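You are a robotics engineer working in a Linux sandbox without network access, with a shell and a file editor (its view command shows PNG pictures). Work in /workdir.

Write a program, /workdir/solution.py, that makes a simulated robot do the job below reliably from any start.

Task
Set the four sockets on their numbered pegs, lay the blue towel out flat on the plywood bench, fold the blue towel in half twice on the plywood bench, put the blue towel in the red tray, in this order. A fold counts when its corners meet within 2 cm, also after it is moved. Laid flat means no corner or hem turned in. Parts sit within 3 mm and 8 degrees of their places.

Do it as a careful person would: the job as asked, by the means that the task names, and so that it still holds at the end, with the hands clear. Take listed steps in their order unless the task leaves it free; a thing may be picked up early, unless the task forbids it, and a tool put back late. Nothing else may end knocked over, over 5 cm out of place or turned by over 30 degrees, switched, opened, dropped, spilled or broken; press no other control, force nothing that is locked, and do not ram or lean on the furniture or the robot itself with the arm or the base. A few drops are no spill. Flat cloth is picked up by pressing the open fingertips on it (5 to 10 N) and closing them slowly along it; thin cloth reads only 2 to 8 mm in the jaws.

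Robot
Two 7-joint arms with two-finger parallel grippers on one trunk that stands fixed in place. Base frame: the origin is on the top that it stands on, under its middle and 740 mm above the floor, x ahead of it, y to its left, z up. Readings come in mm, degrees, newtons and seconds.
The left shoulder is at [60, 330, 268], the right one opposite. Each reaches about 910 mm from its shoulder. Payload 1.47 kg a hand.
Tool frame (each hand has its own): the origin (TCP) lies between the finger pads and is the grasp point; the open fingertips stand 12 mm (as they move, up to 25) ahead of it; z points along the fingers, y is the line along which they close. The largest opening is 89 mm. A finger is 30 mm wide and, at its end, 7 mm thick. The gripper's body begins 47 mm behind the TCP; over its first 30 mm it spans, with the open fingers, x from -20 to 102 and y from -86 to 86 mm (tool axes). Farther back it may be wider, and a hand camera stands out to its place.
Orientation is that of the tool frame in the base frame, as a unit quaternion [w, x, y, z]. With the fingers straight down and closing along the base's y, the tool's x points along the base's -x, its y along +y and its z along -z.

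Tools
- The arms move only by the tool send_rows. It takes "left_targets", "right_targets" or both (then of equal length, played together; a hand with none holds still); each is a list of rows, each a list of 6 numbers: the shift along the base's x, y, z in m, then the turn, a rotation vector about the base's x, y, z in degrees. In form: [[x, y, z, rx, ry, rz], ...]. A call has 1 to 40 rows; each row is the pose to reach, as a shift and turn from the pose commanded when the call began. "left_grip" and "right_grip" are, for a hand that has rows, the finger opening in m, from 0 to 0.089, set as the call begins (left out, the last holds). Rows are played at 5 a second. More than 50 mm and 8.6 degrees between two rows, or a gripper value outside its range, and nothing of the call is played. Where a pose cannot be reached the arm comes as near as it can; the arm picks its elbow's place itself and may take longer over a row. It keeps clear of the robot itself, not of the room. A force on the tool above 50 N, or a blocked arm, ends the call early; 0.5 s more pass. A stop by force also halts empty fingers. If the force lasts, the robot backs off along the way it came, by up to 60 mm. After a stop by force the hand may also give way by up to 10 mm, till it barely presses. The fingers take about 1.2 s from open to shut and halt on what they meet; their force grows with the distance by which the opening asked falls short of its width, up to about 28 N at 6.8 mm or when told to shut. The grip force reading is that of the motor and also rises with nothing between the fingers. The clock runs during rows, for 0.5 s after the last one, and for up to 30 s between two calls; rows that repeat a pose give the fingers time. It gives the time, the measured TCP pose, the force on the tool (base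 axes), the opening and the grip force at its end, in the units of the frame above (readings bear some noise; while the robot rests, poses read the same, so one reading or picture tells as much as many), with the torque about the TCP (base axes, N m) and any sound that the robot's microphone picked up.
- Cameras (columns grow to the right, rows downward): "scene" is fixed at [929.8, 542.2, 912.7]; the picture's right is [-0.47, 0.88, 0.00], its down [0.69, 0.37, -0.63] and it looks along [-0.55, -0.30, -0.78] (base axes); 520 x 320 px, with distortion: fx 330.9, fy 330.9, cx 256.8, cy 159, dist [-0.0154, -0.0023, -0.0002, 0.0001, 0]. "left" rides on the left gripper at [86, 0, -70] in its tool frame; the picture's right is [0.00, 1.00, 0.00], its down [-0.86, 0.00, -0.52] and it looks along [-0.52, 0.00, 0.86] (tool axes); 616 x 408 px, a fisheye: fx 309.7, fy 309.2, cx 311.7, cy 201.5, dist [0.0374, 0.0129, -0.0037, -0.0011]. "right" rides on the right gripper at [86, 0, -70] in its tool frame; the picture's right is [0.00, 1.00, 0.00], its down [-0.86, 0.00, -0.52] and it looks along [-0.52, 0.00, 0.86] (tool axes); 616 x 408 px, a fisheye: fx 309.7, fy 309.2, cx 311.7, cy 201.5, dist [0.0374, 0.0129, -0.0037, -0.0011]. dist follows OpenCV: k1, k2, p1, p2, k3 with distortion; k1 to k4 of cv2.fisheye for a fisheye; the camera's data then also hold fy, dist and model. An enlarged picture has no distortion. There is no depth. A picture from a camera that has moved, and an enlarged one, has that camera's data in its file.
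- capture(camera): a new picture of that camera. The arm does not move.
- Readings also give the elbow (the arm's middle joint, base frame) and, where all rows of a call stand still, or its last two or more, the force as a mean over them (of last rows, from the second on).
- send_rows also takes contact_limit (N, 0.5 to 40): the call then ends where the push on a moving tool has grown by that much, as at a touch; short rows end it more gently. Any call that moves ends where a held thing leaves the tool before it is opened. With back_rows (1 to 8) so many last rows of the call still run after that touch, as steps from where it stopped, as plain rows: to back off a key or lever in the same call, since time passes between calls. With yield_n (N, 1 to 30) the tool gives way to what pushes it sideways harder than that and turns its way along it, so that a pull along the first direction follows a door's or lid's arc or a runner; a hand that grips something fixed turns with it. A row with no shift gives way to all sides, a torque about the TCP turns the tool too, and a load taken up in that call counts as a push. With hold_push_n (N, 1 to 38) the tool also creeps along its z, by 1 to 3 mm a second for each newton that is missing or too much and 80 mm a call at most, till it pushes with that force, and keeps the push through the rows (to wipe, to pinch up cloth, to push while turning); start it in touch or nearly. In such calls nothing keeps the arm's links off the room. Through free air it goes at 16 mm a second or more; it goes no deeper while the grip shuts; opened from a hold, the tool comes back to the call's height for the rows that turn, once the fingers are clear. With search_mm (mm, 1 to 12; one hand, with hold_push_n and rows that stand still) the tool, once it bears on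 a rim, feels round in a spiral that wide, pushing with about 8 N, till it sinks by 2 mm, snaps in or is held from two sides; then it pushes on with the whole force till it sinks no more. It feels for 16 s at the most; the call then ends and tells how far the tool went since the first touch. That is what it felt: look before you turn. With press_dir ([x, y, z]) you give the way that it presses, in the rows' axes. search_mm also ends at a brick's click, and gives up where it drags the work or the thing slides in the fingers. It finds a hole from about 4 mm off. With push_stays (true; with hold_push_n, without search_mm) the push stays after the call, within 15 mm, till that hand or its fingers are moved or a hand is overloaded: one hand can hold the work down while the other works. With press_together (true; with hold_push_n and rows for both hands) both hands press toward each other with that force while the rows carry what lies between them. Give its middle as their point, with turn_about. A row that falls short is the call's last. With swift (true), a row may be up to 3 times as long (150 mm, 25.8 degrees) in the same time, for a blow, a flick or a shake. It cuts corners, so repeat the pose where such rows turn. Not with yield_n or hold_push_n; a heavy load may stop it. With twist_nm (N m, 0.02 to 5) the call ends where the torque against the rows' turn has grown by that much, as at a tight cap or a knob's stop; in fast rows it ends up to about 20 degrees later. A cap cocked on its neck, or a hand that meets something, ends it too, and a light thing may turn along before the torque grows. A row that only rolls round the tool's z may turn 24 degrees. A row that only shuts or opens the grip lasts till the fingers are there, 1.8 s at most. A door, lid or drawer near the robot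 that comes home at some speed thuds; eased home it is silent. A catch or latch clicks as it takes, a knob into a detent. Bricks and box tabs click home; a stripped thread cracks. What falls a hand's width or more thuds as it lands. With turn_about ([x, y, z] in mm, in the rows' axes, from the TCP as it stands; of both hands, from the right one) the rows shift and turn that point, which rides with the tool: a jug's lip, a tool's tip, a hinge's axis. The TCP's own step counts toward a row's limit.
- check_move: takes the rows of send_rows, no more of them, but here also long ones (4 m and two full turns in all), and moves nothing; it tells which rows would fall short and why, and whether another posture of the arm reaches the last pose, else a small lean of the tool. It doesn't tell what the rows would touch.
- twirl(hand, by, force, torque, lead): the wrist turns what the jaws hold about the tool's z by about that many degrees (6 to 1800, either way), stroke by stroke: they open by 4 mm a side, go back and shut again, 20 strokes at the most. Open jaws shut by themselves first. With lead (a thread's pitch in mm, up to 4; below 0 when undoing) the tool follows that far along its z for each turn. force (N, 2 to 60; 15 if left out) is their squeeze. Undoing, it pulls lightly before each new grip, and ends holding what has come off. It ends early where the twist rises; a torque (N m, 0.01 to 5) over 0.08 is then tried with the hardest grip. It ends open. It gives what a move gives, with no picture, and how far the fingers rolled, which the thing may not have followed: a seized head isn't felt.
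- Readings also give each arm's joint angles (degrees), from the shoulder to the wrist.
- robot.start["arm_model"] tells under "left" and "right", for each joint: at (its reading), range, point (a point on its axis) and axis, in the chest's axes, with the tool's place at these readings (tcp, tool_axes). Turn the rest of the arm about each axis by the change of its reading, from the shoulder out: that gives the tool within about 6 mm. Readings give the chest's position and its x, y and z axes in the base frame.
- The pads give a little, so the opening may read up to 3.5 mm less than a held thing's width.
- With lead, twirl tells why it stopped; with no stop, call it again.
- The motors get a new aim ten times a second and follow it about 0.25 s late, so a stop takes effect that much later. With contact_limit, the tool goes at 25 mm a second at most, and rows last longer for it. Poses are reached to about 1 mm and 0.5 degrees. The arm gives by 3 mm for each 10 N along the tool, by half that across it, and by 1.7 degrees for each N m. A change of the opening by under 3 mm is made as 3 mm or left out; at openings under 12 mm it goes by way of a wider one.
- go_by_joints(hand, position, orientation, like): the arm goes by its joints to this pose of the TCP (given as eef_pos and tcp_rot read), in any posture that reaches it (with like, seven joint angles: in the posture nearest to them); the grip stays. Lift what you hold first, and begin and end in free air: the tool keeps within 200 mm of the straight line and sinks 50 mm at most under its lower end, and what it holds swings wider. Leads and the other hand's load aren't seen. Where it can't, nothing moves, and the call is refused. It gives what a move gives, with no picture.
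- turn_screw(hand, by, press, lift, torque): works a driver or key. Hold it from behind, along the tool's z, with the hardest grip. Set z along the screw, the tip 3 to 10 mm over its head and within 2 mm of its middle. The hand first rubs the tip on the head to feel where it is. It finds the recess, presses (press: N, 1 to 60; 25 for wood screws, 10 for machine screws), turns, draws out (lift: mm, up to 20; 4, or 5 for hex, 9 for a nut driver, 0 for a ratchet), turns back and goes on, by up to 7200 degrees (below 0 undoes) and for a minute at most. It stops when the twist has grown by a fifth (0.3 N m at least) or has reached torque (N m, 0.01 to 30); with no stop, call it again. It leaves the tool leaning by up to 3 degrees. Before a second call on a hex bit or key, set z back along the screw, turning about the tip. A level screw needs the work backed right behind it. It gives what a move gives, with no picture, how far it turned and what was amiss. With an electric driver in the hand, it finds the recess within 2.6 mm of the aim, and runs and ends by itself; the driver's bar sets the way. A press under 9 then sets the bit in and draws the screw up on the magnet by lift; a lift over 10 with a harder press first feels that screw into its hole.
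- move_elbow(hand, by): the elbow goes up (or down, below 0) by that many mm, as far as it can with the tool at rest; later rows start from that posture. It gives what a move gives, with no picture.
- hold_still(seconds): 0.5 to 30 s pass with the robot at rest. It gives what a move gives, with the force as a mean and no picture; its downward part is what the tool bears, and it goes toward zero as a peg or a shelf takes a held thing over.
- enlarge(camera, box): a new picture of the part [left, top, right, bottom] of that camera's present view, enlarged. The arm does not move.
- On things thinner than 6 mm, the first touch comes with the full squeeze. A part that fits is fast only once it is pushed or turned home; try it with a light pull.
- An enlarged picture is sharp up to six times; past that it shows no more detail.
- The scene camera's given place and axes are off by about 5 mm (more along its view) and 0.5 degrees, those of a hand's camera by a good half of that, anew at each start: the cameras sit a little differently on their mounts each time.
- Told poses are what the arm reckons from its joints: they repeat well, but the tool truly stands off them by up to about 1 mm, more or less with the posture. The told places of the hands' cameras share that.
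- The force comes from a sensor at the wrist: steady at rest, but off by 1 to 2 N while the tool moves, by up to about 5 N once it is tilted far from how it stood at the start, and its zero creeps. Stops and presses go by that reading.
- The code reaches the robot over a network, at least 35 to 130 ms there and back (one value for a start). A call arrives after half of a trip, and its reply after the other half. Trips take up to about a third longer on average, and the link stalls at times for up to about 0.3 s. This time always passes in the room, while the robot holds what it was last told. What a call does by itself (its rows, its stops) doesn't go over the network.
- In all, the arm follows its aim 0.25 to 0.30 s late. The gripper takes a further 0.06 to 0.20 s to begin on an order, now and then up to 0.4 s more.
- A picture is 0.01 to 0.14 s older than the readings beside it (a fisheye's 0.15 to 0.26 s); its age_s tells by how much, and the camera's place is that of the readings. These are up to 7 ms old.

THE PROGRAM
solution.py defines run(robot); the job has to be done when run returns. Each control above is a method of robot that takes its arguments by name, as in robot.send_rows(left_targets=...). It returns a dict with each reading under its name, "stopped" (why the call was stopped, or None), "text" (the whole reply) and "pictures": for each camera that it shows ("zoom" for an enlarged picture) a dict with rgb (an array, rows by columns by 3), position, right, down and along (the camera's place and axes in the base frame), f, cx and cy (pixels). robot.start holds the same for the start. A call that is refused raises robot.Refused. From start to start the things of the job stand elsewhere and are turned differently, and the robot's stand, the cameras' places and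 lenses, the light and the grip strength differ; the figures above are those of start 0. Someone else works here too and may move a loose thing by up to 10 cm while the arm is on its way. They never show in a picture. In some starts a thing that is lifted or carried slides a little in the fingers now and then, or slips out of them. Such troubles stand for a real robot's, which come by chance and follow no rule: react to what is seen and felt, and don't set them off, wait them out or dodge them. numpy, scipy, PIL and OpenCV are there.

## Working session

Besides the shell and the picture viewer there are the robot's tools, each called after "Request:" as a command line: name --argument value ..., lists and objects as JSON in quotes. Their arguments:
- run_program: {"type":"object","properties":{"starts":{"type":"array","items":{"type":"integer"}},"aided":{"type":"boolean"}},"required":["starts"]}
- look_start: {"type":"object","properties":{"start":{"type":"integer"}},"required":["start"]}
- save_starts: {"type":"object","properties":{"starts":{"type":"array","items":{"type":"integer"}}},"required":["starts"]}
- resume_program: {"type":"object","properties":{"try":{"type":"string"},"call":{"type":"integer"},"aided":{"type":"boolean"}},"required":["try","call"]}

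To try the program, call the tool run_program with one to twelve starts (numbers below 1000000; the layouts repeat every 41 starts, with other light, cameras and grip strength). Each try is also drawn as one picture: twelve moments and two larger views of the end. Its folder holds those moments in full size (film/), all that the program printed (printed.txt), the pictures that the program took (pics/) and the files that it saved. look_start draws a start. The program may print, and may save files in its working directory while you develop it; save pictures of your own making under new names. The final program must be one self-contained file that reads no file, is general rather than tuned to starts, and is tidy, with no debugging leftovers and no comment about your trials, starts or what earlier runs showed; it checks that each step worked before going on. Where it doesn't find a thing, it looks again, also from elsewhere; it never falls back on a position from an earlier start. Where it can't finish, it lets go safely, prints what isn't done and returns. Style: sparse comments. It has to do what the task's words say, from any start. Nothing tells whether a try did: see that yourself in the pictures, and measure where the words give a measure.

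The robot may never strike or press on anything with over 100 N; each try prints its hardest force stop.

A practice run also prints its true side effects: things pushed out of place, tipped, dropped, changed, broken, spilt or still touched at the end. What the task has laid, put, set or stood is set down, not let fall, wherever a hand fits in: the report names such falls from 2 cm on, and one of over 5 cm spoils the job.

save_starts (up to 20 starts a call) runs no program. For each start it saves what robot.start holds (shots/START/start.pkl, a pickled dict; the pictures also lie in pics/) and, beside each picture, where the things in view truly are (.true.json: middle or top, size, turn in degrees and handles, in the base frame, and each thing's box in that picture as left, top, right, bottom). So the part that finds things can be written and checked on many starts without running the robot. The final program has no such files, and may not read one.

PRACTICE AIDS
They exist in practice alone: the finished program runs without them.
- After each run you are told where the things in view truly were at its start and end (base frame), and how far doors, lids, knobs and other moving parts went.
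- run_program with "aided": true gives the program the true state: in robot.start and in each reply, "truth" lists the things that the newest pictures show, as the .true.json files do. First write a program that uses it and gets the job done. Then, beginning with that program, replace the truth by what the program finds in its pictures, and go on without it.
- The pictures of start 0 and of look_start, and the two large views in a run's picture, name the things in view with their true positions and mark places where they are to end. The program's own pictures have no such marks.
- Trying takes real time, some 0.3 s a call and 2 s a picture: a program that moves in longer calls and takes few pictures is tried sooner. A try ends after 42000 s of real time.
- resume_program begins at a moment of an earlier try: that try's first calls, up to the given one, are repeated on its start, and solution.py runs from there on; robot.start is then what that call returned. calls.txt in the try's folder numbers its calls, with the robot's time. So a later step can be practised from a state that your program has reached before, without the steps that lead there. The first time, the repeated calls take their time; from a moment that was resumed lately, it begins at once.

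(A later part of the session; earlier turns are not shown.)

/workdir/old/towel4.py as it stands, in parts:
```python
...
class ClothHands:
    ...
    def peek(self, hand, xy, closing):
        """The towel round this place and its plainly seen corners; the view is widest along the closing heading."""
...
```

```bash
cd /workdir && cat src/arms.py; cat exp/e30.py exp/e51.py exp/e80.py exp/light.py t.sh
```

```text
def fingertip(opening):
    return 25 - 13 * (opening / OPEN) ** 2.6


def hand_points(opening):
    """The hand's outside, in tool axes."""
    steps = ((0, 0), (7, 0), (7, 9), (13, 19), (13, 32), (23, 42), (38, 58))
    fingers = [(x, side * (opening / 2 + out), fingertip(opening) - back)
               for x in np.linspace(-15, 15, 5) for out, back in steps for side in (1, -1)]
    blocks = (((-20, 20), (-45, -15, 15, 45), (-47,)), ((-38, 38), (-45, -15, 15, 45), (-70, -100, -150, -210)),
              ((-72,), (-25, 0, 25), (-85, -105, -125)), ((55, 75, 102), (-18, 0, 18), (-52, -85)))
    return np.array(fingers + [p for block in blocks for p in itertools.product(*block)], float)


def hand_gap(a, b):
    if dist(a[:3], b[:3]) > 480:
        return math.inf
    return spatial.distance.cdist(*(p[:3] + tool_rot(p).apply(hand_points(40)) for p in (a, b))).min()


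def turn_rate(a, b):
    """By how much the tool would turn from a to b at its highest rate on the way."""
    rots = [tool_rot(p) for p in np.linspace(a, b, 13)]
    return 12 * math.degrees(max((r * s.inv()).magnitude() for r, s in zip(rots, rots[1:])))


class Arms:
    """Both arms in absolute terms. Yaw is not wrapped, so that it follows the last joint."""

    def __init__(self, robot):
        self.robot = robot
        self.now = {}
        self.aim = {}
        self.moving = False
        self.note(robot.start)
        model = robot.start["arm_model"]
        self.shoulder = {h: np.array(model[h]["point"][0]) + robot.start["chest position"] for h in HANDS}
        for hand in HANDS:
            sign = -np.sign(model[hand]["axis"][0][2])
            self.aim[hand] = pose(self.pos(hand), 0, self.azimuth(hand, self.pos(hand)) + sign * self.joints(hand)[6])
            self.settle(hand)

    def note(self, reply):
        self.now.update({k: v for k, v in reply.items() if k != "pictures"})
        return reply

    def pos(self, hand):
        return np.array(self.now[hand + "_eef_pos"], float)

    def rot(self, hand):
        w, x, y, z = self.now[hand + "_tcp_rot"]
        return Rotation.from_quat([x, y, z, w])

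    def force(self, hand):
        return np.array(self.now[hand + "_wrist_force"], float)

    def width(self, hand):
        return float(self.now[hand + "_grip_width"])

    def joints(self, hand):
        return np.array(self.now[hand + "_joint angles"], float)

    def outward(self, hand, xy):
        return unit(np.asarray(xy[:2]) - self.shoulder[hand][:2])

    def azimuth(self, hand, xy):
        return heading(self.outward(hand, xy))

    def radius(self, hand, xy):
        return dist(xy[:2], self.shoulder[hand][:2])

    def wrist(self, hand, p):
        """Where the wrist comes to stand, from the shoulder."""
        return p[:3] + swing(p[4:]).apply(at(-76 * self.outward(hand, p), 247)) - self.shoulder[hand]

    def stretch(self, hand, p):
        wrist = self.wrist(hand, p)
        if wrist[2] < 0 and math.hypot(*wrist[:2]) < 300:
            wrist[2] = 0
        return float(np.linalg.norm(wrist))

    def wrist_angles(self, hand, p):
        """About how far the wrist is bent and the last joint stands from its middle, with the elbow up."""
        wrist, plain = self.wrist(hand, p), p[3] - self.azimuth(hand, p)
        span = np.linalg.norm(wrist)
        dip = math.acos(min(1, (span ** 2 + FOREARM ** 2 - UPPER_ARM ** 2) / (2 * FOREARM * span))) - math.asin(wrist[2] / span)
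        forearm = tool_rot(p).apply(at(math.cos(dip) * unit(wrist[:2]), -math.sin(dip)), inverse=True)
        return heading((forearm[2], math.hypot(*forearm[:2]))), abs(plain + wrap(heading(forearm) - plain))

    def strain(self, hand, p):
        """How awkward a pose is for the arm."""
        (bend, twist), stretch = self.wrist_angles(hand, p), self.stretch(hand, p)
        apart = min(self.radius(other(hand), p[:3] + swing(p[4:]).apply(UP * back)) for back in (80, 247))
        if twist > 205 or not 130 < stretch < 665 or apart < 228 or abs(heading(self.wrist(hand, p))) > 135:
            return math.inf
        excess = ((26 - bend) / 3, (twist - 150) / 8, (190 - stretch) / 25, (stretch - 570) / 40, (280 - apart) / 30)
        return (twist / 100) ** 2 + sum(max(0, e) ** 2 for e in excess) + math.hypot(*p[4:]) / 30

    def reaching(self, hand, xy, z, yaw=None):
        """Fingers as nearly down as the arm's length allows."""
        yaw = self.aim[hand][3] if yaw is None else yaw
        out = self.outward(hand, xy)
        sense = 1 if self.stretch(hand, pose(xy, z, yaw)) > 400 else -1
        for lean in range(0, 64, 3):
            p = pose(xy, z, yaw, sense * lean * out)
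            if 190 < self.stretch(hand, p) < 620:
                break
        return p

    def settle(self, hand):
        """Take the measured pose as the commanded one."""
        self.aim[hand] = pose_of(self.pos(hand), self.rot(hand), self.aim[hand][3])

    def easy_yaw(self, hand, xy, yaw, period=360.0):
        """The equivalent of yaw that keeps the last joint nearest its middle."""
        middle = self.azimuth(hand, xy)
        return middle + wrap(yaw - middle, period)

    def here(self, hand, xy=None, z=None, yaw=None, lean=None):
        now = self.aim[hand]
        return pose(now if xy is None else xy, now[2] if z is None else z,
                    now[3] if yaw is None else yaw, now[4:] if lean is None else lean)

    def rows(self, hand, poses):
        """Past half a turn the rotation vector grows on instead of flipping."""
        start, turn, rows = self.aim[hand], np.zeros(3), []
        for p in poses:
            short = (tool_rot(p) * tool_rot(start).inv()).as_rotvec(degrees=True)
            turn = min(short, short - 360 * unit(short), key=lambda v: dist(v, turn))
            rows.append(np.r_[(p[:3] - start[:3]) / 1000, turn].tolist())
        return rows

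    def send(self, tracks, grips=None, **options):
        """One call; tracks maps a hand to its poses, row by row. Tells whether it was cut short."""
        for hand, poses in tracks.items():
            options[hand + "_targets"] = self.rows(hand, poses)
        for hand, opening in (grips or {}).items():
            options[hand + "_grip"] = float(np.clip(opening, 0, OPEN)) / 1000
        try:
            reply = self.note(self.robot.send_rows(**options))
        except self.robot.Refused as refusal:
            raise Trouble("a move was refused") from refusal
        self.moving = True
        halt = reply["stopped"] or next((key for key in reply if "out of reach" in key), None)
        for hand, poses in tracks.items():
            self.aim[hand] = np.array(poses[-1], float)
            if halt or "hold_push_n" in options:
                self.settle(hand)
        return halt

    def tracks(self, ways, speed):
        """Rows through the way points of each hand, leg by leg in step."""
        here = {h: self.aim[h] for h in ways}
        tracks = {h: [] for h in ways}
        for leg in range(len(next(iter(ways.values())))):
            count = 0
            for h in ways:
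                step = ways[h][leg] - here[h]
                sinking = step[2] < 0 and ways[h][leg][2] < 130
                count = max(count, math.ceil(np.linalg.norm(step[:3]) / min(speed / 5, 48) - 0.01),
                            math.ceil(-step[2] / 18 - 0.01) * sinking,
                            math.ceil(turn_rate(here[h], ways[h][leg]) / 8.3 - 0.01))
            for h in ways:
                tracks[h] += list(np.linspace(here[h], ways[h][leg], count + 1)[1:])
                here[h] = ways[h][leg]
        return {h: t or [ways[h][-1]] for h, t in tracks.items()}

    def way(self, hand, goal, z, start=None):
        """Up to height z, round the arm's own foot, and down."""
        start = self.aim[hand] if start is None else start
        a, b = raised(start, max(0, z - start[2])), raised(goal, max(0, z - goal[2]))
        points, first, last = [a], self.azimuth(hand, a), self.azimuth(hand, b)
        nearest = min(self.radius(hand, p) for p in np.linspace(a, b, 11))
        if nearest < 220 and abs(last - first) > 30:
            for share in np.linspace(0, 1, 2 + int(abs(last - first) / 30))[1:-1]:
                radius = max(230, (1 - share) * self.radius(hand, a) + share * self.radius(hand, b))
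                xy = self.shoulder[hand][:2] + radius * toward(first + share * (last - first))
                points.append(np.r_[xy, (a + share * (b - a))[2:]])
        return points + [b, goal]

    def withdraw(self, hand, z):
        """Up to height z; where that is barred, back along the fingers or away from the robot."""
        for _ in range(4):
            p = self.aim[hand]
            if p[2] > z - 3 or not self.attempt({hand: [self.here(hand, z=z)]}):
                return
            p = self.aim[hand]
            for way in (swing(p[4:]).apply(UP), at(unit(p[:2]), 1), at(self.outward(hand, p), 1),
                        at(self.outward(other(hand), p), 0.3)):
                steps = [p + np.r_[d * way, 0, 0, 0] for d in (10, 20, 30)]
                if self.possible({hand: steps}) and not self.attempt({hand: steps[-1:]}):
                    break

    def astray(self, hand):
        """Whether the upper arm has rolled so far that rows may soon lead nowhere."""
        return abs(self.joints(hand)[2]) > 65

    def lift_elbow(self, hand):
        if self.astray(hand):
            with contextlib.suppress(self.robot.Refused):
                self.note(self.robot.move_elbow(hand=hand, by=200))

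    def unwind(self, hand, goal, like):
        self.withdraw(hand, 220)
        x, y, z, w = tool_rot(goal).as_quat()
        try:
            self.note(self.robot.go_by_joints(hand=hand, position=goal[:3].tolist(), orientation=[w, x, y, z], like=like))
        except self.robot.Refused:
            return
        self.aim[hand], self.moving = goal, True
        self.settle(hand)

    def clashes(self, tracks):
        """Whether these rows bring one hand against the other."""
        least = min(12, hand_gap(*self.aim.values()) - 2)
        return any(hand_gap(*row) < least for row in zip(*(tracks.get(h, itertools.repeat(self.aim[h])) for h in HANDS)))

    def possible(self, ways):
        if self.clashes(self.tracks(ways, 240)):
            return False
        here = {h: self.aim[h] for h in ways}
        tracks = {h: [] for h in ways}
        for leg in zip(*ways.values()):
            if all(np.allclose(p, here[h]) for h, p in zip(ways, leg)):
                continue
            count = 1 + int(max(np.abs(p - here[h])[3:].sum() for h, p in zip(ways, leg)) / 60)
            for h, p in zip(ways, leg):
                tracks[h] += list(np.linspace(here[h], p, count + 1)[1:])
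                here[h] = p
        if not any(tracks.values()):
            return True
        picks = np.unique(np.linspace(0, max(map(len, tracks.values())) - 1, 40).round().astype(int))
        try:
            reply = self.robot.check_move(**{h + "_targets": self.rows(h, np.array(t)[picks]) for h, t in tracks.items()})
        except self.robot.Refused:
            return False
        return not any("fall short" in key for key in reply)

    def attempt(self, ways, speed=240.0, grips=None, **options):
        tracks = self.tracks(ways, speed)
        if self.clashes(tracks):
            return "the hands would touch"
        while True:
            total = len(next(iter(tracks.values())))
            count = 1
            while count < min(40, total) and all(
                    np.abs(t[count][3:] - self.aim[h][3:]).sum() < 170 for h, t in tracks.items()):
                count += 1
            halt = self.send({h: t[:count] for h, t in tracks.items()}, grips, **options)
            if halt or count == total:
                return halt
            tracks, grips = {h: t[count:] for h, t in tracks.items()}, None

    def follow(self, ways, **options):
        halt = self.attempt(ways, **options)
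        if halt:
            raise Trouble("a move was cut short: " + halt)

    def move(self, hand, *way, grip=None, **options):
        self.follow({hand: list(way)}, grips=None if grip is None else {hand: grip}, **options)

    def grip(self, hands, opening, rows=1, **options):
        hands = [hands] if isinstance(hands, str) else hands
        self.send({h: [self.aim[h]] * rows for h in hands}, {h: opening for h in hands}, **options)

    def wait(self, seconds):
        self.note(self.robot.hold_still(seconds=seconds))
        self.moving = False
def _step(cls, *names):
    for name in names:
        def w(f, name=name):
            def g(self, *a, **k):
                log(f"[{self.arms.now['t']} #{_n[0]}] STEP {name}")
                try:
                    return f(self, *a, **k)
                except Trouble as e:
                    log(f"[{self.arms.now['t']} #{_n[0]}] TROUBLE in {name}: {e}"); raise
            return g
        setattr(cls, name, w(cls.__dict__[name]))
_step(TowelFolder, "gather", "take_peak", "spread", "fold", "stow", "flatten", "smooth"); _step(ClothHands, "catch", "unpinch")
def _watch(cls, *names):
    for name in names:
        def w(f, name=name):
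            def g(self, *a, **k):
                try:
                    return f(self, *a, **k)
                except Trouble as e:
                    log(f"[{self.arms.now['t']} #{_n[0]}] TROUBLE in {name}: {e}"); raise
            return g
        setattr(cls, name, w(cls.__dict__[name]))
_watch(TowelFolder, "look"); _watch(ClothHands, "take"); _watch(SocketSetter, "step")
_look3 = TowelFolder.look
def _look4(self):
    if self.arms.now["t"] > TMAX: raise SystemError("late")
    return _look3(self)
TowelFolder.look = _look4
TMAX = 9999
_ho = ClothHands.hoist
def _ho2(self, *a, **k):
    r = _ho(self, *a, **k); A = self.arms; snap(A, (*self.line()[0], a[0] / 2), 280); gaps(A, "   HANG"); return r
ClothHands.hoist = _ho2
_f1 = _fmt
def _fmt(v):
    if isinstance(v, Tail): return f"Tail({v.tip.round()} d{v.doubt:.1f})"
    return _f1(v)
trace(ClothHands, "find_tail", "tauten", "level", args=False)
_ft = ClothHands.find_tail
def _ft2(self, *a):
    r = _ft(self, *a)
    if truth(self.arms, "towel"): C = corners(self.arms); log("    TAIL", C[np.argsort(C[:, 2])[:2]].astype(int).tolist(), "hold z", max(self.arms.aim[h][2] for h in HANDS).round())
    return r
ClothHands.find_tail = _ft2
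_adv = TowelFolder.advance
def _adv2(self, sheet):
    t = sheet.ends(); log("   BIAS", self.stretched, round(dist(t[0].xy, t[2].xy) - dist(t[1].xy, t[3].xy)))
    return _adv(self, sheet)
TowelFolder.advance = _adv2
def snap(*a, **k): pass
trace(TowelFolder, "well_folded", "find_edge", args=False)
_sa = SocketSetter.set_all
def _sa2(self):
    _sa(self); log(f"[{self.arms.now['t']} #{_n[0]}] STEP sockets done")
SocketSetter.set_all = _sa2
_da = TowelFolder.do_all
def _da2(self):
    try: _da(self); log("STEP DONE")
    except Trouble as e: log("TROUBLE end", e); raise
TowelFolder.do_all = _da2
_run = run
def run(robot):
    _run(robot); log("END", _A[0].now["t"])
#!/bin/bash
cd /workdir; ./b.sh src/cloth.py src/towel.py src/folder.py src/dbg.py src/dbg2.py "$@"
cd /workdir/tmp && python3 -c "import sys; sys.path.insert(0, '/workdir'); import solution" && echo built
```

```bash
cd /workdir && cat > tmp/hg3.py <<'E'
import sys,re,glob,os,numpy as np
np.set_printoptions(suppress=True,precision=0,linewidth=220)
def C(l): return np.array(eval(re.search(r'T (\[\[.*\]\])',l)[1]),float)
def U(v): return v/np.linalg.norm(v)
rows=[]
for d in sorted(sum((glob.glob(f'runs/{a}*') for a in sys.argv[1:]),[])):
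    if not os.path.exists(d+'/log.txt'): continue
    L=open(d+'/log.txt').read().split('\n'); step=''; hang=span=None; peek=None; lev=0
    for i,l in enumerate(L):
        if re.search('STEP (gather|spread|flatten|smooth|fold)',l): step=l.split('STEP ')[1]; hang=span=None
        if 'PEEK T' in l: peek=C(l)
        if 'level  ->' in l: lev=float(l.split('->')[1])
        m=re.search(r'take  -> \{(\w+): \(\[(.*?)\]',l)
        if m: ph=m[1]; pp=np.array(m[2].split(),float)
        if 'tauten  ->' in l and step=='gather': span=float(l.split('->')[1])
        if 'HANG T' in l and step=='gather': hang=C(l)
        if 'LOOK' in l and span is not None:
            f=max(map(float,l.split('faults')[1].strip(' []').split())) if 'faults' in l else 0
            if hang is not None and peek is not None:
                top=np.argsort(-hang[:,2])[:2]; k=top[0]; b=3-k; pk=k^1
                rows.append((span,d[5:].replace('start',''),ph,hang[b,2],np.linalg.norm(hang[b]-hang[k]),np.linalg.norm(hang[k]-hang[pk]),np.linalg.norm(peek[k]-peek[pk]),np.linalg.norm(peek[k]-peek[b]),k,lev,f))
            else: rows.append((span,d[5:].replace('start',''),ph,0,0,0,0,0,-1,lev,f))
            span=None
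for r in sorted(rows): print('span %3.0f %-8s peak %-5s z %3.0f len %3.0f hem %3.0f | peek long %3.0f short %3.0f k%d lev %3.0f f %.1f'%r)
E
python3 tmp/hg3.py 126 13
```

```text
span 380 133_139  peak right z  50 len 279 hem 385 | peek long 381 short 246 k2 lev 494 f 1.1
span 393 132_119  peak left  z 106 len 233 hem 425 | peek long 422 short 222 k0 lev 506 f 1.9
span 394 133_133  peak right z 105 len 229 hem 429 | peek long 427 short 225 k0 lev 511 f 3.6
span 394 133_131  peak left  z 121 len 217 hem 417 | peek long 427 short 138 k3 lev 501 f 3.5
span 394 132_123  peak right z 115 len 220 hem 424 | peek long 431 short 208 k2 lev 507 f 5.6
span 394 134_205  peak right z 112 len 228 hem 427 | peek long 375 short 219 k2 lev 500 f 6.3
span 394 133_138  peak left  z 114 len 213 hem 432 | peek long 421 short 143 k0 lev 509 f 1.2
span 395 135_300  peak right z   0 len   0 hem   0 | peek long   0 short   0 k-1 lev 491 f 4.7
span 396 135_304  peak right z   0 len   0 hem   0 | peek long   0 short   0 k-1 lev 507 f 2.3
span 397 134_211  peak left  z 124 len 211 hem 417 | peek long 433 short 197 k1 lev 515 f 2.1
span 397 133_130  peak right z 102 len 228 hem 425 | peek long 432 short 228 k2 lev 505 f 3.9
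span 397 134_214  peak left  z 104 len 228 hem 428 | peek long 440 short 225 k0 lev 506 f 2.4
span 397 132_118  peak left  z  96 len 232 hem 429 | peek long 429 short 228 k0 lev 502 f 1.0
span 398 135_308  peak right z   0 len   0 hem   0 | peek long   0 short   0 k-1 lev 511 f 7.8
span 398 134_208  peak left  z  99 len 240 hem 424 | peek long 428 short 230 k0 lev 515 f 1.3
span 398 132_121  peak right z 109 len 223 hem 431 | peek long 400 short 138 k0 lev 501 f 4.4
span 398 134_235  peak left  z 103 len 232 hem 424 | peek long 428 short 220 k0 lev 504 f 2.6
span 399 134_210  peak left  z 111 len 218 hem 431 | peek long 436 short 221 k0 lev 507 f 2.1
span 399 132_124  peak right z 109 len 224 hem 435 | peek long 436 short 222 k2 lev 508 f 2.9
span 399 135_301  peak left  z   0 len   0 hem   0 | peek long   0 short   0 k-1 lev 512 f 3.1
span 399 132_117  peak left  z  53 len 282 hem 429 | peek long 428 short 257 k2 lev 510 f 0.6
span 400 135_325  peak left  z   0 len   0 hem   0 | peek long   0 short   0 k-1 lev 500 f 0.7
span 400 126_110  peak left  z 108 len 231 hem 430 | peek long 438 short 228 k2 lev 508 f 0.9
span 400 126_115  peak right z 106 len 226 hem 435 | peek long 434 short 228 k0 lev 510 f 3.4
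span 400 134_213  peak left  z 127 len 198 hem 409 | peek long 346 short 186 k3 lev 486 f 5.2
span 400 132_128  peak right z  72 len 255 hem 421 | peek long 408 short 257 k2 lev 492 f 1.9
span 401 133_134  peak left  z  99 len 231 hem 433 | peek long 435 short 234 k0 lev 509 f 4.1
span 401 132_126  peak left  z 124 len 204 hem 413 | peek long 393 short 104 k3 lev 488 f 6.4
span 401 126_114  peak right z 109 len 219 hem 432 | peek long 441 short 217 k0 lev 509 f 3.3
span 401 126_98   peak right z 102 len 230 hem 435 | peek long 425 short 119 k2 lev 496 f 3.5
span 402 134_209  peak right z 108 len 217 hem 431 | peek long 433 short 218 k0 lev 499 f 6.3
span 402 126_104  peak left  z 109 len 224 hem 432 | peek long 438 short 219 k2 lev 499 f 1.5
span 402 134_218  peak right z 105 len 227 hem 431 | peek long 432 short 213 k2 lev 502 f 2.0
span 402 134_213  peak left  z 145 len 201 hem 431 | peek long 424 short 195 k0 lev 508 f 6.6
span 403 135_309  peak right z   0 len   0 hem   0 | peek long   0 short   0 k-1 lev 510 f 3.6
span 404 135_310  peak left  z   0 len   0 hem   0 | peek long   0 short   0 k-1 lev 505 f 0.9
span 404 126_101  peak left  z  53 len 293 hem 422 | peek long 426 short 251 k2 lev 517 f 0.7
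span 404 126_97   peak right z  45 len 293 hem 433 | peek long 433 short 261 k2 lev 512 f 0.7
span 404 132_123  peak right z 207 len 142 hem 434 | peek long 415 short 121 k2 lev 504 f 11.4
span 405 132_126  peak left  z  54 len 287 hem 429 | peek long 431 short 262 k0 lev 505 f 1.3
span 406 126_106  peak right z  55 len 292 hem 436 | peek long 425 short 259 k2 lev 509 f 0.6
span 406 135_303  peak right z   0 len   0 hem   0 | peek long   0 short   0 k-1 lev 510 f 0.6
span 407 132_116  peak left  z  58 len 289 hem 422 | peek long 434 short 252 k2 lev 510 f 0.8
span 408 135_325  peak left  z   0 len   0 hem   0 | peek long   0 short   0 k-1 lev 508 f 7.5
span 408 133_132  peak right z  60 len 288 hem 427 | peek long 438 short 251 k1 lev 496 f 0.6
span 408 135_302  peak right z   0 len   0 hem   0 | peek long   0 short   0 k-1 lev 509 f 3.6
span 409 132_127  peak right z 161 len 181 hem 434 | peek long 421 short 148 k0 lev 505 f 5.8
span 409 133_137  peak left  z  49 len 292 hem 432 | peek long 427 short 268 k2 lev 520 f 0.7
span 409 133_132  peak left  z  47 len 276 hem 425 | peek long 441 short 273 k3 lev 500 f 0.8
span 409 132_122  peak left  z  53 len 294 hem 432 | peek long 430 short 261 k2 lev 514 f 0.5
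span 409 133_141  peak left  z  52 len 294 hem 434 | peek long 429 short 260 k2 lev 513 f 0.6
span 409 126_107  peak right z 101 len 236 hem 436 | peek long 436 short 230 k0 lev 488 f 5.9
span 409 135_307  peak left  z   0 len   0 hem   0 | peek long   0 short   0 k-1 lev 515 f 0.5
span 411 133_136  peak right z 169 len 178 hem 440 | peek long 415 short 162 k2 lev 512 f 8.0
span 412 126_98   peak right z 268 len 201 hem 439 | peek long 415 short 179 k2 lev 508 f 17.7
span 412 135_308  peak left  z   0 len   0 hem   0 | peek long   0 short   0 k-1 lev 504 f 1.7
span 412 135_306  peak left  z   0 len   0 hem   0 | peek long   0 short   0 k-1 lev 499 f 0.6
span 413 135_309  peak right z   0 len   0 hem   0 | peek long   0 short   0 k-1 lev 510 f 2.1
span 413 135_305  peak right z   0 len   0 hem   0 | peek long   0 short   0 k-1 lev 510 f 5.3
span 414 135_301  peak right z   0 len   0 hem   0 | peek long   0 short   0 k-1 lev 507 f 3.0
span 415 134_212  peak right z  55 len 290 hem 442 | peek long 428 short 257 k2 lev 510 f 1.4
span 416 126_98   peak right z  63 len 281 hem 442 | peek long 428 short 248 k2 lev 500 f 1.1
span 417 133_135  peak left  z  53 len 290 hem 445 | peek long 427 short 259 k0 lev 512 f 0.8
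span 419 133_139  peak left  z  57 len 288 hem 412 | peek long 434 short 252 k3 lev 471 f 0.8
span 420 134_206  peak right z  60 len 283 hem 440 | peek long 421 short 270 k2 lev 500 f 0.6
span 422 133_140  peak left  z 164 len 183 hem 426 | peek long 410 short 161 k0 lev 499 f 8.3
```

```bash
cd /workdir && cat src/dbg.py | sed -n 1,89p; ls runs/133_start134 | head -30; ls runs/133_start134/pics | wc -l; ls runs/123_start45 runs/126_start101 | head -40
```

```text
import pickle, time
np.set_printoptions(suppress=True, precision=1, linewidth=250)
_n = [0]
_log = open("log.txt", "a")
def log(*a):
    print(*a, file=_log, flush=True)
def keep(name, obj):
    _n[0] += 1
    if isinstance(obj, Picture):
        obj = obj.data
    pickle.dump(obj, open(f"{_n[0]:03d}_{name}.pkl", "wb"))
def truth(A, word):
    return [t for t in A.now.get("truth", []) if word in t["name"]]
def brief(A, hand, tag=""):
    log(tag, hand[0], "t", A.now["t"], A.pos(hand), A.aim[hand][3:].round(), "F", A.force(hand), "w", A.width(hand), A.now[hand+"_grip_force"], "q", A.joints(hand).round().astype(int), "ez", A.now[hand+"_elbow"][2])
def towel_truth(A, tag=""):
    for t in truth(A, "towel"):
        log(tag, "towel", np.array(t["own_corners"]).astype(int).tolist(), t["lies_open"], t["top_z"])
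def snap(A, centre=(380, 120, 50), half=330, name="s"):
    if not hasattr(A, "scene0"):
        A.scene0 = Picture(A.robot.start["pictures"]["scene"]) if "scene" in A.robot.start.get("pictures", {}) else Picture(A.robot.capture(camera="scene")["pictures"]["scene"])
    p = A.scene0
    uv = p.project(np.array(centre, float)); r = half * p.f[0] / dist(centre, p.pos)
    z = A.note(A.robot.enlarge(camera="scene", box=[int(k) for k in (max(0, uv[0]-r), max(0, uv[1]-r), min(p.w, uv[0]+r), min(p.h, uv[1]+r))]))
    towel_truth(A, name)
    return z
def corners(A):
    return np.array(truth(A, "towel")[0]["own_corners"])
def bench_xy(A, u, v):
    b = [t for t in A.robot.start["truth"] if "bench" in t["name"]][0]
    e = toward(b["yaw"])
    return np.array(b["top"][:2]) + u*e + v*across(e)
_take = Eyes.take
def _keep_take(self, hand, box=None):
    P = _take(self, hand, box); A = self.arms
    if hand == "scene":
        keep("scene", dict(P.data, truth=A.now.get("truth"), hand=hand, t=A.now["t"], error=self.error.get(hand), wood=self.wood.get(hand))); return P
    keep(hand + ("_zoom" if box else ""), dict(P.data, truth=A.now.get("truth"), tcp=A.pos(hand), aim=A.aim[hand].copy(), hand=hand, width=A.width(hand), t=A.now["t"], error=self.error.get(hand), wood=self.wood.get(hand)))
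    return P
Eyes.take = _keep_take
def _fmt(v):
    if isinstance(v, Socket): return f"S{v.k}({v.foot.round(1)} tilt {v.tilt:.1f} yaw {v.yaw():.1f})"
    if isinstance(v, Rail): return f"Rail({v.middle.round(1)} {v.yaw:.1f} {v.lift:.1f})"
    if isinstance(v, (Picture,)): return "P"
    if isinstance(v, np.ndarray): return str(v.round(1)) if v.size < 13 else "arr"
    if isinstance(v, (list, tuple)): return "(" + ", ".join(_fmt(x) for x in v[:8]) + ")"
    if isinstance(v, dict): return "{" + ", ".join(f"{k}: {_fmt(x)}" for k, x in v.items()) + "}"
    if isinstance(v, float): return f"{v:.2f}"
    return str(v)[:110] if isinstance(v, (str, int, bool, np.generic, type(None))) else type(v).__name__
_A = []
def trace(cls, *names, args=True):
    for name in names:
        def wrap_(f, name=name):
            def g(*a, **k):
                t0 = time.process_time()
                r = f(*a, **k)
                log(f"[{_A[0].now['t'] if _A else 0} #{_n[0]} cpu{time.process_time()-t0:.1f}] {name}", _fmt(a[1:]) if args else "", "->", _fmt(r))
                return r
            return g
        f = cls.__dict__[name]
        setattr(cls, name, staticmethod(wrap_(f.__func__)) if isinstance(f, staticmethod) else wrap_(f))
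_init = Arms.__init__
def _init2(self, robot):
    _A.append(self); _init(self, robot)
    self.robot = _Spy(robot)
_why = [""]
class _Spy:
    def __init__(self, robot): self._r = robot
    def __getattr__(self, k): return getattr(self._r, k)
    def check_move(self, **k):
        r = self._r.check_move(**k); t = r["text"]; _why[0] = t[t.find("(") + 1:][:70].replace("\n", " "); return r
Arms.__init__ = _init2
_send = Arms.send
def _send2(self, tracks, grips=None, **o):
    r = _send(self, tracks, grips, **o)
    if r or o or grips:
        for h in tracks: brief(self, h, f"   {'HALT ' + r[:150] if r else ''} {grips or ''} {o or ''}")
    for h in tracks:
        if self.now[h + "_elbow"][2] < 330: log("LOW ELBOW", h, self.now[h + "_elbow"], self.joints(h))
    return r
Arms.send = _send2
_possible = Arms.possible
def _possible2(self, ways):
    r = _possible(self, ways)
    if not r: log("   impossible", {h: _fmt(w[-1]) for h, w in ways.items()}, _why[0])
    return r
Arms.possible = _possible2
trace(SocketSetter, "choose", "held", "look_from", "locate")
trace(Socket, "find"); trace(Rail, "refined", args=False)
001_left.pkl
002_right.pkl
003_left.pkl
004_right.pkl
005_left.pkl
006_right.pkl
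007_right_zoom.pkl
008_right_zoom.pkl
009_right_zoom.pkl
010_right_zoom.pkl
011_right_zoom.pkl
012_right_zoom.pkl
013_right_zoom.pkl
014_right_zoom.pkl
015_right_zoom.pkl
016_right_zoom.pkl
017_right_zoom.pkl
018_right_zoom.pkl
019_right_zoom.pkl
020_left.pkl
021_right.pkl
022_left.pkl
023_right.pkl
024_left.pkl
025_right.pkl
026_left.pkl
027_left.pkl
028_left.pkl
029_right.pkl
030_right.pkl
160
runs/123_start45:
001_left.pkl
002_right.pkl
003_left.pkl
004_right.pkl
005_left.pkl
006_right.pkl
007_right_zoom.pkl
008_left_zoom.pkl
009_left_zoom.pkl
010_left_zoom.pkl
011_right_zoom.pkl
012_right_zoom.pkl
013_right_zoom.pkl
014_right_zoom.pkl
015_right_zoom.pkl
016_right_zoom.pkl
017_right_zoom.pkl
018_right_zoom.pkl
019_right_zoom.pkl
020_right_zoom.pkl
021_right_zoom.pkl
022_right.pkl
023_right_zoom.pkl
024_right_zoom.pkl
025_right_zoom.pkl
026_right_zoom.pkl
027_left.pkl
028_right.pkl
029_left.pkl
030_right.pkl
031_left.pkl
032_right.pkl
033_left.pkl
034_left.pkl
035_right.pkl
036_left.pkl
037_left.pkl
038_left.pkl
039_left.pkl
```

```bash
cd /workdir && cat src/base.py src/eyes.py; cat exp/e63.py exp/e78.py exp/full.py; cat src/dbg2.py
```

```text
import contextlib
import copy
import functools
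import itertools
import math

import cv2
import numpy as np
from scipy import ndimage, optimize, spatial
from scipy.spatial.transform import Rotation

HANDS = ("left", "right")
OPEN = 89.0
UPPER_ARM, FOREARM = 298.0, 351.0
PLAIN = [0, -10, 0, 120, 0, 60, 0]  # Joint angles of an arm that points ahead.
UP = np.array([0.0, 0.0, 1.0])


class Trouble(Exception):
    pass


def other(hand):
    return "right" if hand == "left" else "left"


def wrap(angle, period=360.0):
    return (angle + period / 2) % period - period / 2


def unit(v):
    v = np.asarray(v, float)
    return v / max(np.linalg.norm(v), 1e-9)


def heading(v):
    return math.degrees(math.atan2(v[1], v[0]))


def toward(angle):
    return np.array([math.cos(math.radians(angle)), math.sin(math.radians(angle))])


def at(xy, z):
    return np.array([xy[0], xy[1], z], float)


def dist(a, b):
    return float(np.linalg.norm(np.asarray(a, float) - np.asarray(b, float)))


def across(v):
    return np.array([-v[1], v[0]])


def cheapest(options, most=None):
    """Those whose cost, which comes first in each, is finite, in its order."""
    return sorted((option for option in options if option[0] < math.inf), key=lambda option: option[0])[:most]


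def pose(xy, z, yaw, lean=(0.0, 0.0)):
    """Position, heading of the camera side, and the level direction (degrees long) in which the fingers swing."""
    return np.array([xy[0], xy[1], z, yaw, lean[0], lean[1]], float)


def swing(lean):
    return Rotation.from_rotvec([lean[1], -lean[0], 0.0], degrees=True)


def tool_rot(p):
    return swing(p[4:]) * Rotation.from_euler("ZX", [p[3], 180.0], degrees=True)


def pose_of(pos, rot, near_yaw):
    fingers = rot.apply(UP)
    lean = unit(fingers[:2]) * math.degrees(math.acos(np.clip(-fingers[2], -1, 1)))
    yaw = heading((swing(lean).inv() * rot).apply([1, 0, 0]))
    return pose(pos, pos[2], near_yaw + wrap(yaw - near_yaw), lean)


def pitched(xy, z, yaw, pitch):
    return pose(xy, z, yaw, pitch * toward(yaw))


def raised(p, by):
    return p + [0, 0, by, 0, 0, 0]


class Picture:
    def __init__(self, data):
        self.data = data
        self.rgb = np.ascontiguousarray(data["rgb"]).astype(np.uint8)
        self.pos = np.array(data["position"], float)
        self.axes = np.array([data["right"], data["down"], data["along"]], float)
        self.f = np.array([data["f"], data.get("fy", data["f"])], float)
        self.c = np.array([data["cx"], data["cy"]], float)
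        self.model = data.get("model")
        self.k = np.array(data.get("dist", np.zeros(5)), float)
        self.h, self.w = self.rgb.shape[:2]

    def project(self, points):
        q = (np.asarray(points, float) - self.pos) @ self.axes.T
        k = self.k
        if self.model == "fisheye":
            r = np.maximum(np.hypot(q[..., 0], q[..., 1]), 1e-9)
            t = np.arctan2(r, q[..., 2])
            t2 = t * t
            bent = t * (1 + t2 * (k[0] + t2 * (k[1] + t2 * (k[2] + t2 * k[3]))))
            uv = q[..., :2] * (np.where(t < 1.4, bent, 9.0) / r)[..., None]
        else:
            uv = q[..., :2] / np.maximum(q[..., 2:], 1e-3)
            r2 = np.minimum((uv ** 2).sum(-1, keepdims=True), 2.0)
            uv = uv * (1 + r2 * (k[0] + r2 * k[1]))
        return uv * self.f + self.c

    def rays(self, pixels):
        uv = (np.asarray(pixels, float) - self.c) / self.f
        bent = np.maximum(np.linalg.norm(uv, axis=-1, keepdims=True), 1e-9)
        k, t = self.k, bent
        for _ in range(8):
            t2 = t * t
            if self.model == "fisheye":
                t = bent / (1 + t2 * (k[0] + t2 * (k[1] + t2 * (k[2] + t2 * k[3]))))
            else:
                t = bent / (1 + t2 * (k[0] + t2 * k[1]))
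        if self.model != "fisheye":
            t = np.arctan(t)
        return np.concatenate([uv / bent * np.sin(t), np.cos(t)], -1) @ self.axes

    def on_plane(self, pixels, z):
        d = self.rays(pixels)
        return self.pos + d * ((z - self.pos[2]) / np.minimum(d[..., 2:], -1e-3))

    def shows(self, points, margin=0):
        uv = self.project(points)
        return ((uv >= margin) & (uv <= np.array([self.w, self.h]) - 1 - margin)).all(-1)

    def sample(self, points, image):
        uv = self.project(points).astype(np.float32)
        return cv2.remap(image, uv[..., 0], uv[..., 1], cv2.INTER_LINEAR)

    def placed(self, pos, axes):
        twin = copy.copy(self)
        twin.pos, twin.axes = pos, axes
        return twin

    def nudged(self, error):
        """Corrected by a shift along the camera's own axes and a roll."""
        turn = Rotation.from_rotvec(error[3] * self.axes[2], degrees=True)
        return self.placed(self.pos + error[:3] @ self.axes, turn.apply(self.axes))


class Grid:
    """A raster on the bench: columns along x, rows along y."""

    def __init__(self, centre, half, step):
        self.step = step
        self.shape = tuple(int(2 * h / step) + 1 for h in np.broadcast_to(half, 2)[::-1])
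        self.origin = np.asarray(centre[:2], float) - (np.array(self.shape[::-1]) - 1) * step / 2

    def points(self, z=0.0):
        v, u = np.indices(self.shape)
        return np.dstack([self.origin[0] + u * self.step, self.origin[1] + v * self.step, np.full(self.shape, z)])

    def xy(self, cells):
        return self.origin + np.asarray(cells, float) * self.step

    def cells(self, xy):
        return (np.asarray(xy, float)[..., :2] - self.origin) / self.step

    def lookup(self, raster, xy):
        cells = np.clip(np.rint(self.cells(xy)).astype(int), 0, np.array(self.shape[::-1]) - 1)
        return raster[cells[..., 1], cells[..., 0]]
CAMERA_AT = np.array([86.3, 0.0, -69.1])
CAMERA_AXES = np.array([[0.0, 1.0, 0.0], [-0.8559, 0.0, -0.5172], [-0.5172, 0.0, 0.8559]])
# Outline of an open finger as the hand's camera sees it: from, to, inward (tool axes).
FINGER_EDGES = (((-11.2, 44.4, 11.3), (9.7, 44.4, 11.3), (0, 0, -1)),
                ((-14.2, 44.4, 8.3), (-14.2, 44.4, -18.7), (1, 0, 0)),
                ((16.4, 47.5, 9.8), (16.4, 49.5, 9.8), (0, 0, -1)),
                ((16.4, 50.9, 7.8), (16.4, 50.9, -0.2), (0, -1, 0)))


def tint(rgb):
    """Red and blue against green, on a log scale, so that shade drops out."""
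    logs = np.log(np.asarray(rgb, np.float32) + 6)
    return logs[..., ::2] - logs[..., 1:2]


def wood_colour(pictures):
    """The commonest yellowish colour of the top that the robot stands on."""
    spots = Grid((150, 0), (130, 260), 6).points()
    pixels = np.concatenate([p.sample(spots, cv2.blur(p.rgb, (3, 3)))[p.shows(spots)] for p in pictures])
    pixels = pixels[(pixels.max(1) > 50) & (tint(pixels)[:, 1] < -0.2)]
    tints = tint(pixels)
    middle = np.median(tints, 0)
    for radius in (0.15, 0.1, 0.08):
        near = np.linalg.norm(tints - middle, axis=1) < radius
        middle = np.median(tints[near], 0)
    return np.median(pixels[near], 0)


def mount_error(pictures):
    """How the camera sits on its mount, from the outline of the open fingers."""
    view = pictures[0].placed(CAMERA_AT, CAMERA_AXES)
    image = -60 * np.log(np.mean([p.rgb.max(2) for p in pictures], 0).astype(np.float32) + 10)
    points, along, inward = [], [], []
    for mirror, (a, b, into) in itertools.product(np.array([[1.0, 1, 1], [1, -1, 1]]), FINGER_EDGES):
        points += list(np.linspace(a, b, 7) * mirror)
        along += [unit(np.subtract(b, a)) * mirror] * 7
        inward += [into * mirror] * 7
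    points, along, inward = map(np.array, (points, along, inward))
    error = np.zeros(4)
    for span in (8, 6, 3, 1.5, 1):
        found, normal, step = edge_hits(view.nudged(error), image, points, along, inward, span)

        def misfit(e):
            return ((view.nudged(e).project(points) - found) * normal).sum(1) * (step > 2)

        error = optimize.least_squares(misfit, error, loss="cauchy", f_scale=max(span / 3, 0.4)).x
    return error


class Eyes:
    """Pictures from the hands, with the mount corrected and the colours taken relative to the plywood."""

    def __init__(self, arms):
        self.arms = arms
        self.error, self.wood, self.lens = {}, {}, {}

    def take(self, hand, box=None):
        if self.arms.moving:
            self.arms.wait(0.5)
        robot = self.arms.robot
        reply = robot.capture(camera=hand) if box is None else robot.enlarge(camera=hand, box=box)
        return Picture(self.arms.note(reply)["pictures"][hand if box is None else "zoom"])

    def learn(self, hand, pictures):
        self.error[hand] = mount_error(pictures)
        self.wood[hand] = wood_colour(pictures)
        self.lens[hand] = pictures[0]

    def develop(self, hand, picture):
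        picture = picture.nudged(self.error[hand])
        smooth = cv2.GaussianBlur(picture.rgb.astype(np.float32), (0, 0), 0.7)
        picture.light = picture.rgb * (100 / self.wood[hand]).astype(np.float32)
        picture.tint = tint(smooth) - tint(self.wood[hand])
        return picture

    def look(self, hand):
        return self.develop(hand, self.take(hand))

    def zoom(self, hand, point, half):
        rot = self.arms.rot(hand)
        view = self.lens[hand].placed(self.arms.pos(hand) + rot.apply(CAMERA_AT), rot.apply(CAMERA_AXES))
        reach = min(max(52, half * view.f[0] / dist(point, view.pos)), 200)
        u, v = np.clip(view.nudged(self.error[hand]).project(point), reach, [view.w - reach, view.h - reach])
        return self.develop(hand, self.take(hand, [int(k) for k in (u - reach, v - reach, u + reach, v + reach)]))
def _after(cls, name, z=30, half=260):
    f = cls.__dict__[name]
    def g(self, *a, **k):
        try:
            return f(self, *a, **k)
        finally:
            A = self.arms; snap(A, (*corners(A).mean(0)[:2], z) if truth(A, "towel") else (380, 0, z), half); gaps(A, "   " + name)
    setattr(cls, name, g)
_after(ClothHands, "turn_over"); _after(TowelFolder, "find_pairs")
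_fp = TowelFolder.find_pairs
def _fp2(self, place):
    log("   pairs planned", place.near, place.far); _fp(self, place); log("   pairs found", place.near, place.far)
TowelFolder.find_pairs = _fp2
trace(TowelFolder, "find_edge"); _after(ClothHands, "bite"); _after(TowelFolder, "carry")
_g0 = gaps
_P = []
def gaps(A, tag=""):
    _g0(A, tag)
    if truth(A, "towel"):
        C = corners(A)[:, :2]; c = np.array(truth(A, "towel")[0]["centre"][:2])
        if dist(C[0], C[2]) < 70 and _P:
            s = _P[0].sense; n = toward(heading(c - C.mean(0)) + s * 33); out = -s * across(n)
            log("   REL (out,n) nearUp nearLow farLow farUp", ((C[_P[1]] - C.mean(0)) @ np.array([out, n]).T).round().astype(int).tolist(), "MAX", round(spatial.distance.pdist(corners(A)).max()))
_fp3 = TowelFolder.find_pairs
def _fp4(self, place):
    _fp3(self, place); C = corners(self.arms); far = sorted(np.argsort(C[:, :2] @ place.out)[:2], key=lambda i: C[i, 2]); order = [3 - far[1], 3 - far[0], far[0], far[1]]
    _P[:] = [place, order]; B = np.array([place.out, place.n]).T
    log("   REL once near", ((C[order[:2], :2] - place.near) @ B).round().tolist(), "far", ((C[order[2:], :2] - place.far) @ B).round().tolist())
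TowelFolder.find_pairs = _fp4
_rel = ClothHands.release
def _rel2(self, hands, *a):
    if a:
        A = self.arms; snap(A, tips_of(A.aim[hands[0]]), 150); gaps(A, "   prerelease")
    return _rel(self, hands, *a)
ClothHands.release = _rel2
_so = ClothHands.slip_out
def _so2(self, hand):
    A = self.arms; snap(A, tips_of(A.aim[hand]), 220); gaps(A, "   preslip"); return _so(self, hand)
ClothHands.slip_out = _so2
trace(TowelFolder, "well_folded", args=False)
TMAX = 760
def run(robot):
    W = Worker(robot)
    try:
        SocketSetter(W).set_all()
        log(f"[{W.arms.now['t']} #{_n[0]}] STEP sockets done")
        TowelFolder(W).do_all()
        log("STEP DONE")
    except (Trouble, SystemError) as e:
        log("TROUBLE end", e); print("TROUBLE", e)
    log("END", W.arms.now["t"])
def gaps(A, tag=""):
    if not truth(A, "towel"): return
    C = corners(A); log(tag, "T", C.astype(int).tolist(), truth(A, "towel")[0]["lies_open"], truth(A, "towel")[0]["top_z"], "01,23,03,12,02,13:", [round(dist(C[i], C[j])) for i, j in ((0, 1), (2, 3), (0, 3), (1, 2), (0, 2), (1, 3))])
_f0 = _fmt
def _fmt(v):
    if isinstance(v, Tip): return f"Tip({v.xy.round()} a{v.angle:.0f} f{v.flaw:.0f})"
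    if isinstance(v, Sheet): return f"Sheet(area {v.area / 1314:.1f} box {dist(*v.box[:2]):.0f}x{dist(*v.box[1:3]):.0f} hid {len(v.hidden)} {' '.join(_fmt(t)[3:] for t in v.tips)})"
    if isinstance(v, Hem): return f"Hem({v.tip.xy.round()} {heading(v.along):.0f} free {v.free:.0f})"
    if isinstance(v, Overhang): return f"Over({v.keeper} skew {v.skew} edge {v.edge.round()} near {v.near.round()} far {v.far.round()})"
    if isinstance(v, Landing): return f"Land({v.end.round()} {v.angle} n {v.n.round(1)})"
    if isinstance(v, Tray): return f"Tray({v.middle.round()} {v.yaw} {v.sure})"
    return _f0(v)
_look = TowelFolder.look
def _look2(self):
    s = _look(self); log(f"[{self.arms.now['t']} #{_n[0]}] LOOK", _fmt(s), "misfit", [round(s.misfit(*d)) for d in ((450, 292), (292, 225), (225, 146))], "faults", s.faults().round(1)); gaps(self.arms); return s
TowelFolder.look = _look2
_tray = Tray.__init__
def _tray2(self, *a):
    _tray(self, *a); log("TRAY", _fmt(self), [(t["top"], t["yaw"]) for t in truth(_A[0], "tray") if "top" in t])
Tray.__init__ = _tray2
SNAP = [True]
def _snapper(cls, name, z=80):
    f = cls.__dict__[name]
    def g(self, *a, **k):
        r = f(self, *a, **k)
        if SNAP[0]: snap(self.arms, (*self.centre, z), 380)
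        return r
    setattr(cls, name, g)
trace(ClothHands, "lay", "take", "hoist", args=False); trace(Arms, "unwind")
_ov = TowelFolder.overhead
def _ov2(self, xy, z):
    r = _ov(self, xy, z)
    if z == 260: log(f"[{self.arms.now['t']} #{_n[0]} cpu0] peek"); gaps(self.arms, "   PEEK")
    return r
TowelFolder.overhead = _ov2
import os
def start_towel(robot, plan=True):
    W = Worker(robot); B = W.bench; F = TowelFolder(W)
    for h in HANDS: W.arms.withdraw(h, 120)
    W.arms.note(robot.capture(camera="scene"))
    b = [t for t in W.arms.now["truth"] if "bench" in t["name"]][0]; e = toward(b["yaw"])
    cam = robot.capture(camera="scene")["pictures"]["scene"]["position"]
    name = "/workdir/tmp/state_%d_%d_%d.pkl" % tuple(cam)
    B.rail = Rail(np.array(b["top"][:2]) - 402 * e - 140 * across(e), b["yaw"] + 90)
    B.sockets = {k: Socket(k, at(B.rail.peg(k), 12)) for k in range(4)}
    if os.path.exists(name):
        bench, eyes, lens, tray = pickle.load(open(name, "rb"))
        B.__dict__.update(bench); W.eyes.error, W.eyes.wood = eyes; W.eyes.lens = {h: Picture(d) for h, d in lens.items()}
        F.tray = Tray.__new__(Tray); F.tray.__dict__.update(tray); F.hands.map_room(F.tray)
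        C = corners(W.arms)[:, :2]; F.near, F.axis = C.mean(0), toward(90)
        if plan: F.plan_folds()
        return F
    F.begin()
    pickle.dump(({k: v for k, v in B.__dict__.items() if isinstance(v, np.ndarray)}, (W.eyes.error, W.eyes.wood), {h: p.data for h, p in W.eyes.lens.items()}, F.tray.__dict__), open(name, "wb"))
    return F
def raw(A, hand, half=45, point=None):
    rot = A.rot(hand); q = rot.inv().apply((tips_of(A.aim[hand]) if point is None else point) - A.pos(hand)) - CAMERA_AT
    c = CAMERA_AXES @ q; r = math.hypot(*c[:2]); uv = c[:2] / r * math.atan2(r, c[2]) * 312 + [310, 202]; k = min(200, max(52, half * 310 / np.linalg.norm(q)))
    uv = np.clip(uv, k, [616 - k, 408 - k])
    if A.moving: A.wait(0.5)
    A.note(A.robot.enlarge(camera=hand, box=[int(v) for v in (uv[0] - k, uv[1] - k, uv[0] + k, uv[1] + k)]))
def quick(robot):
    W = Worker(robot); H = ClothHands(W); return W.arms, H
```

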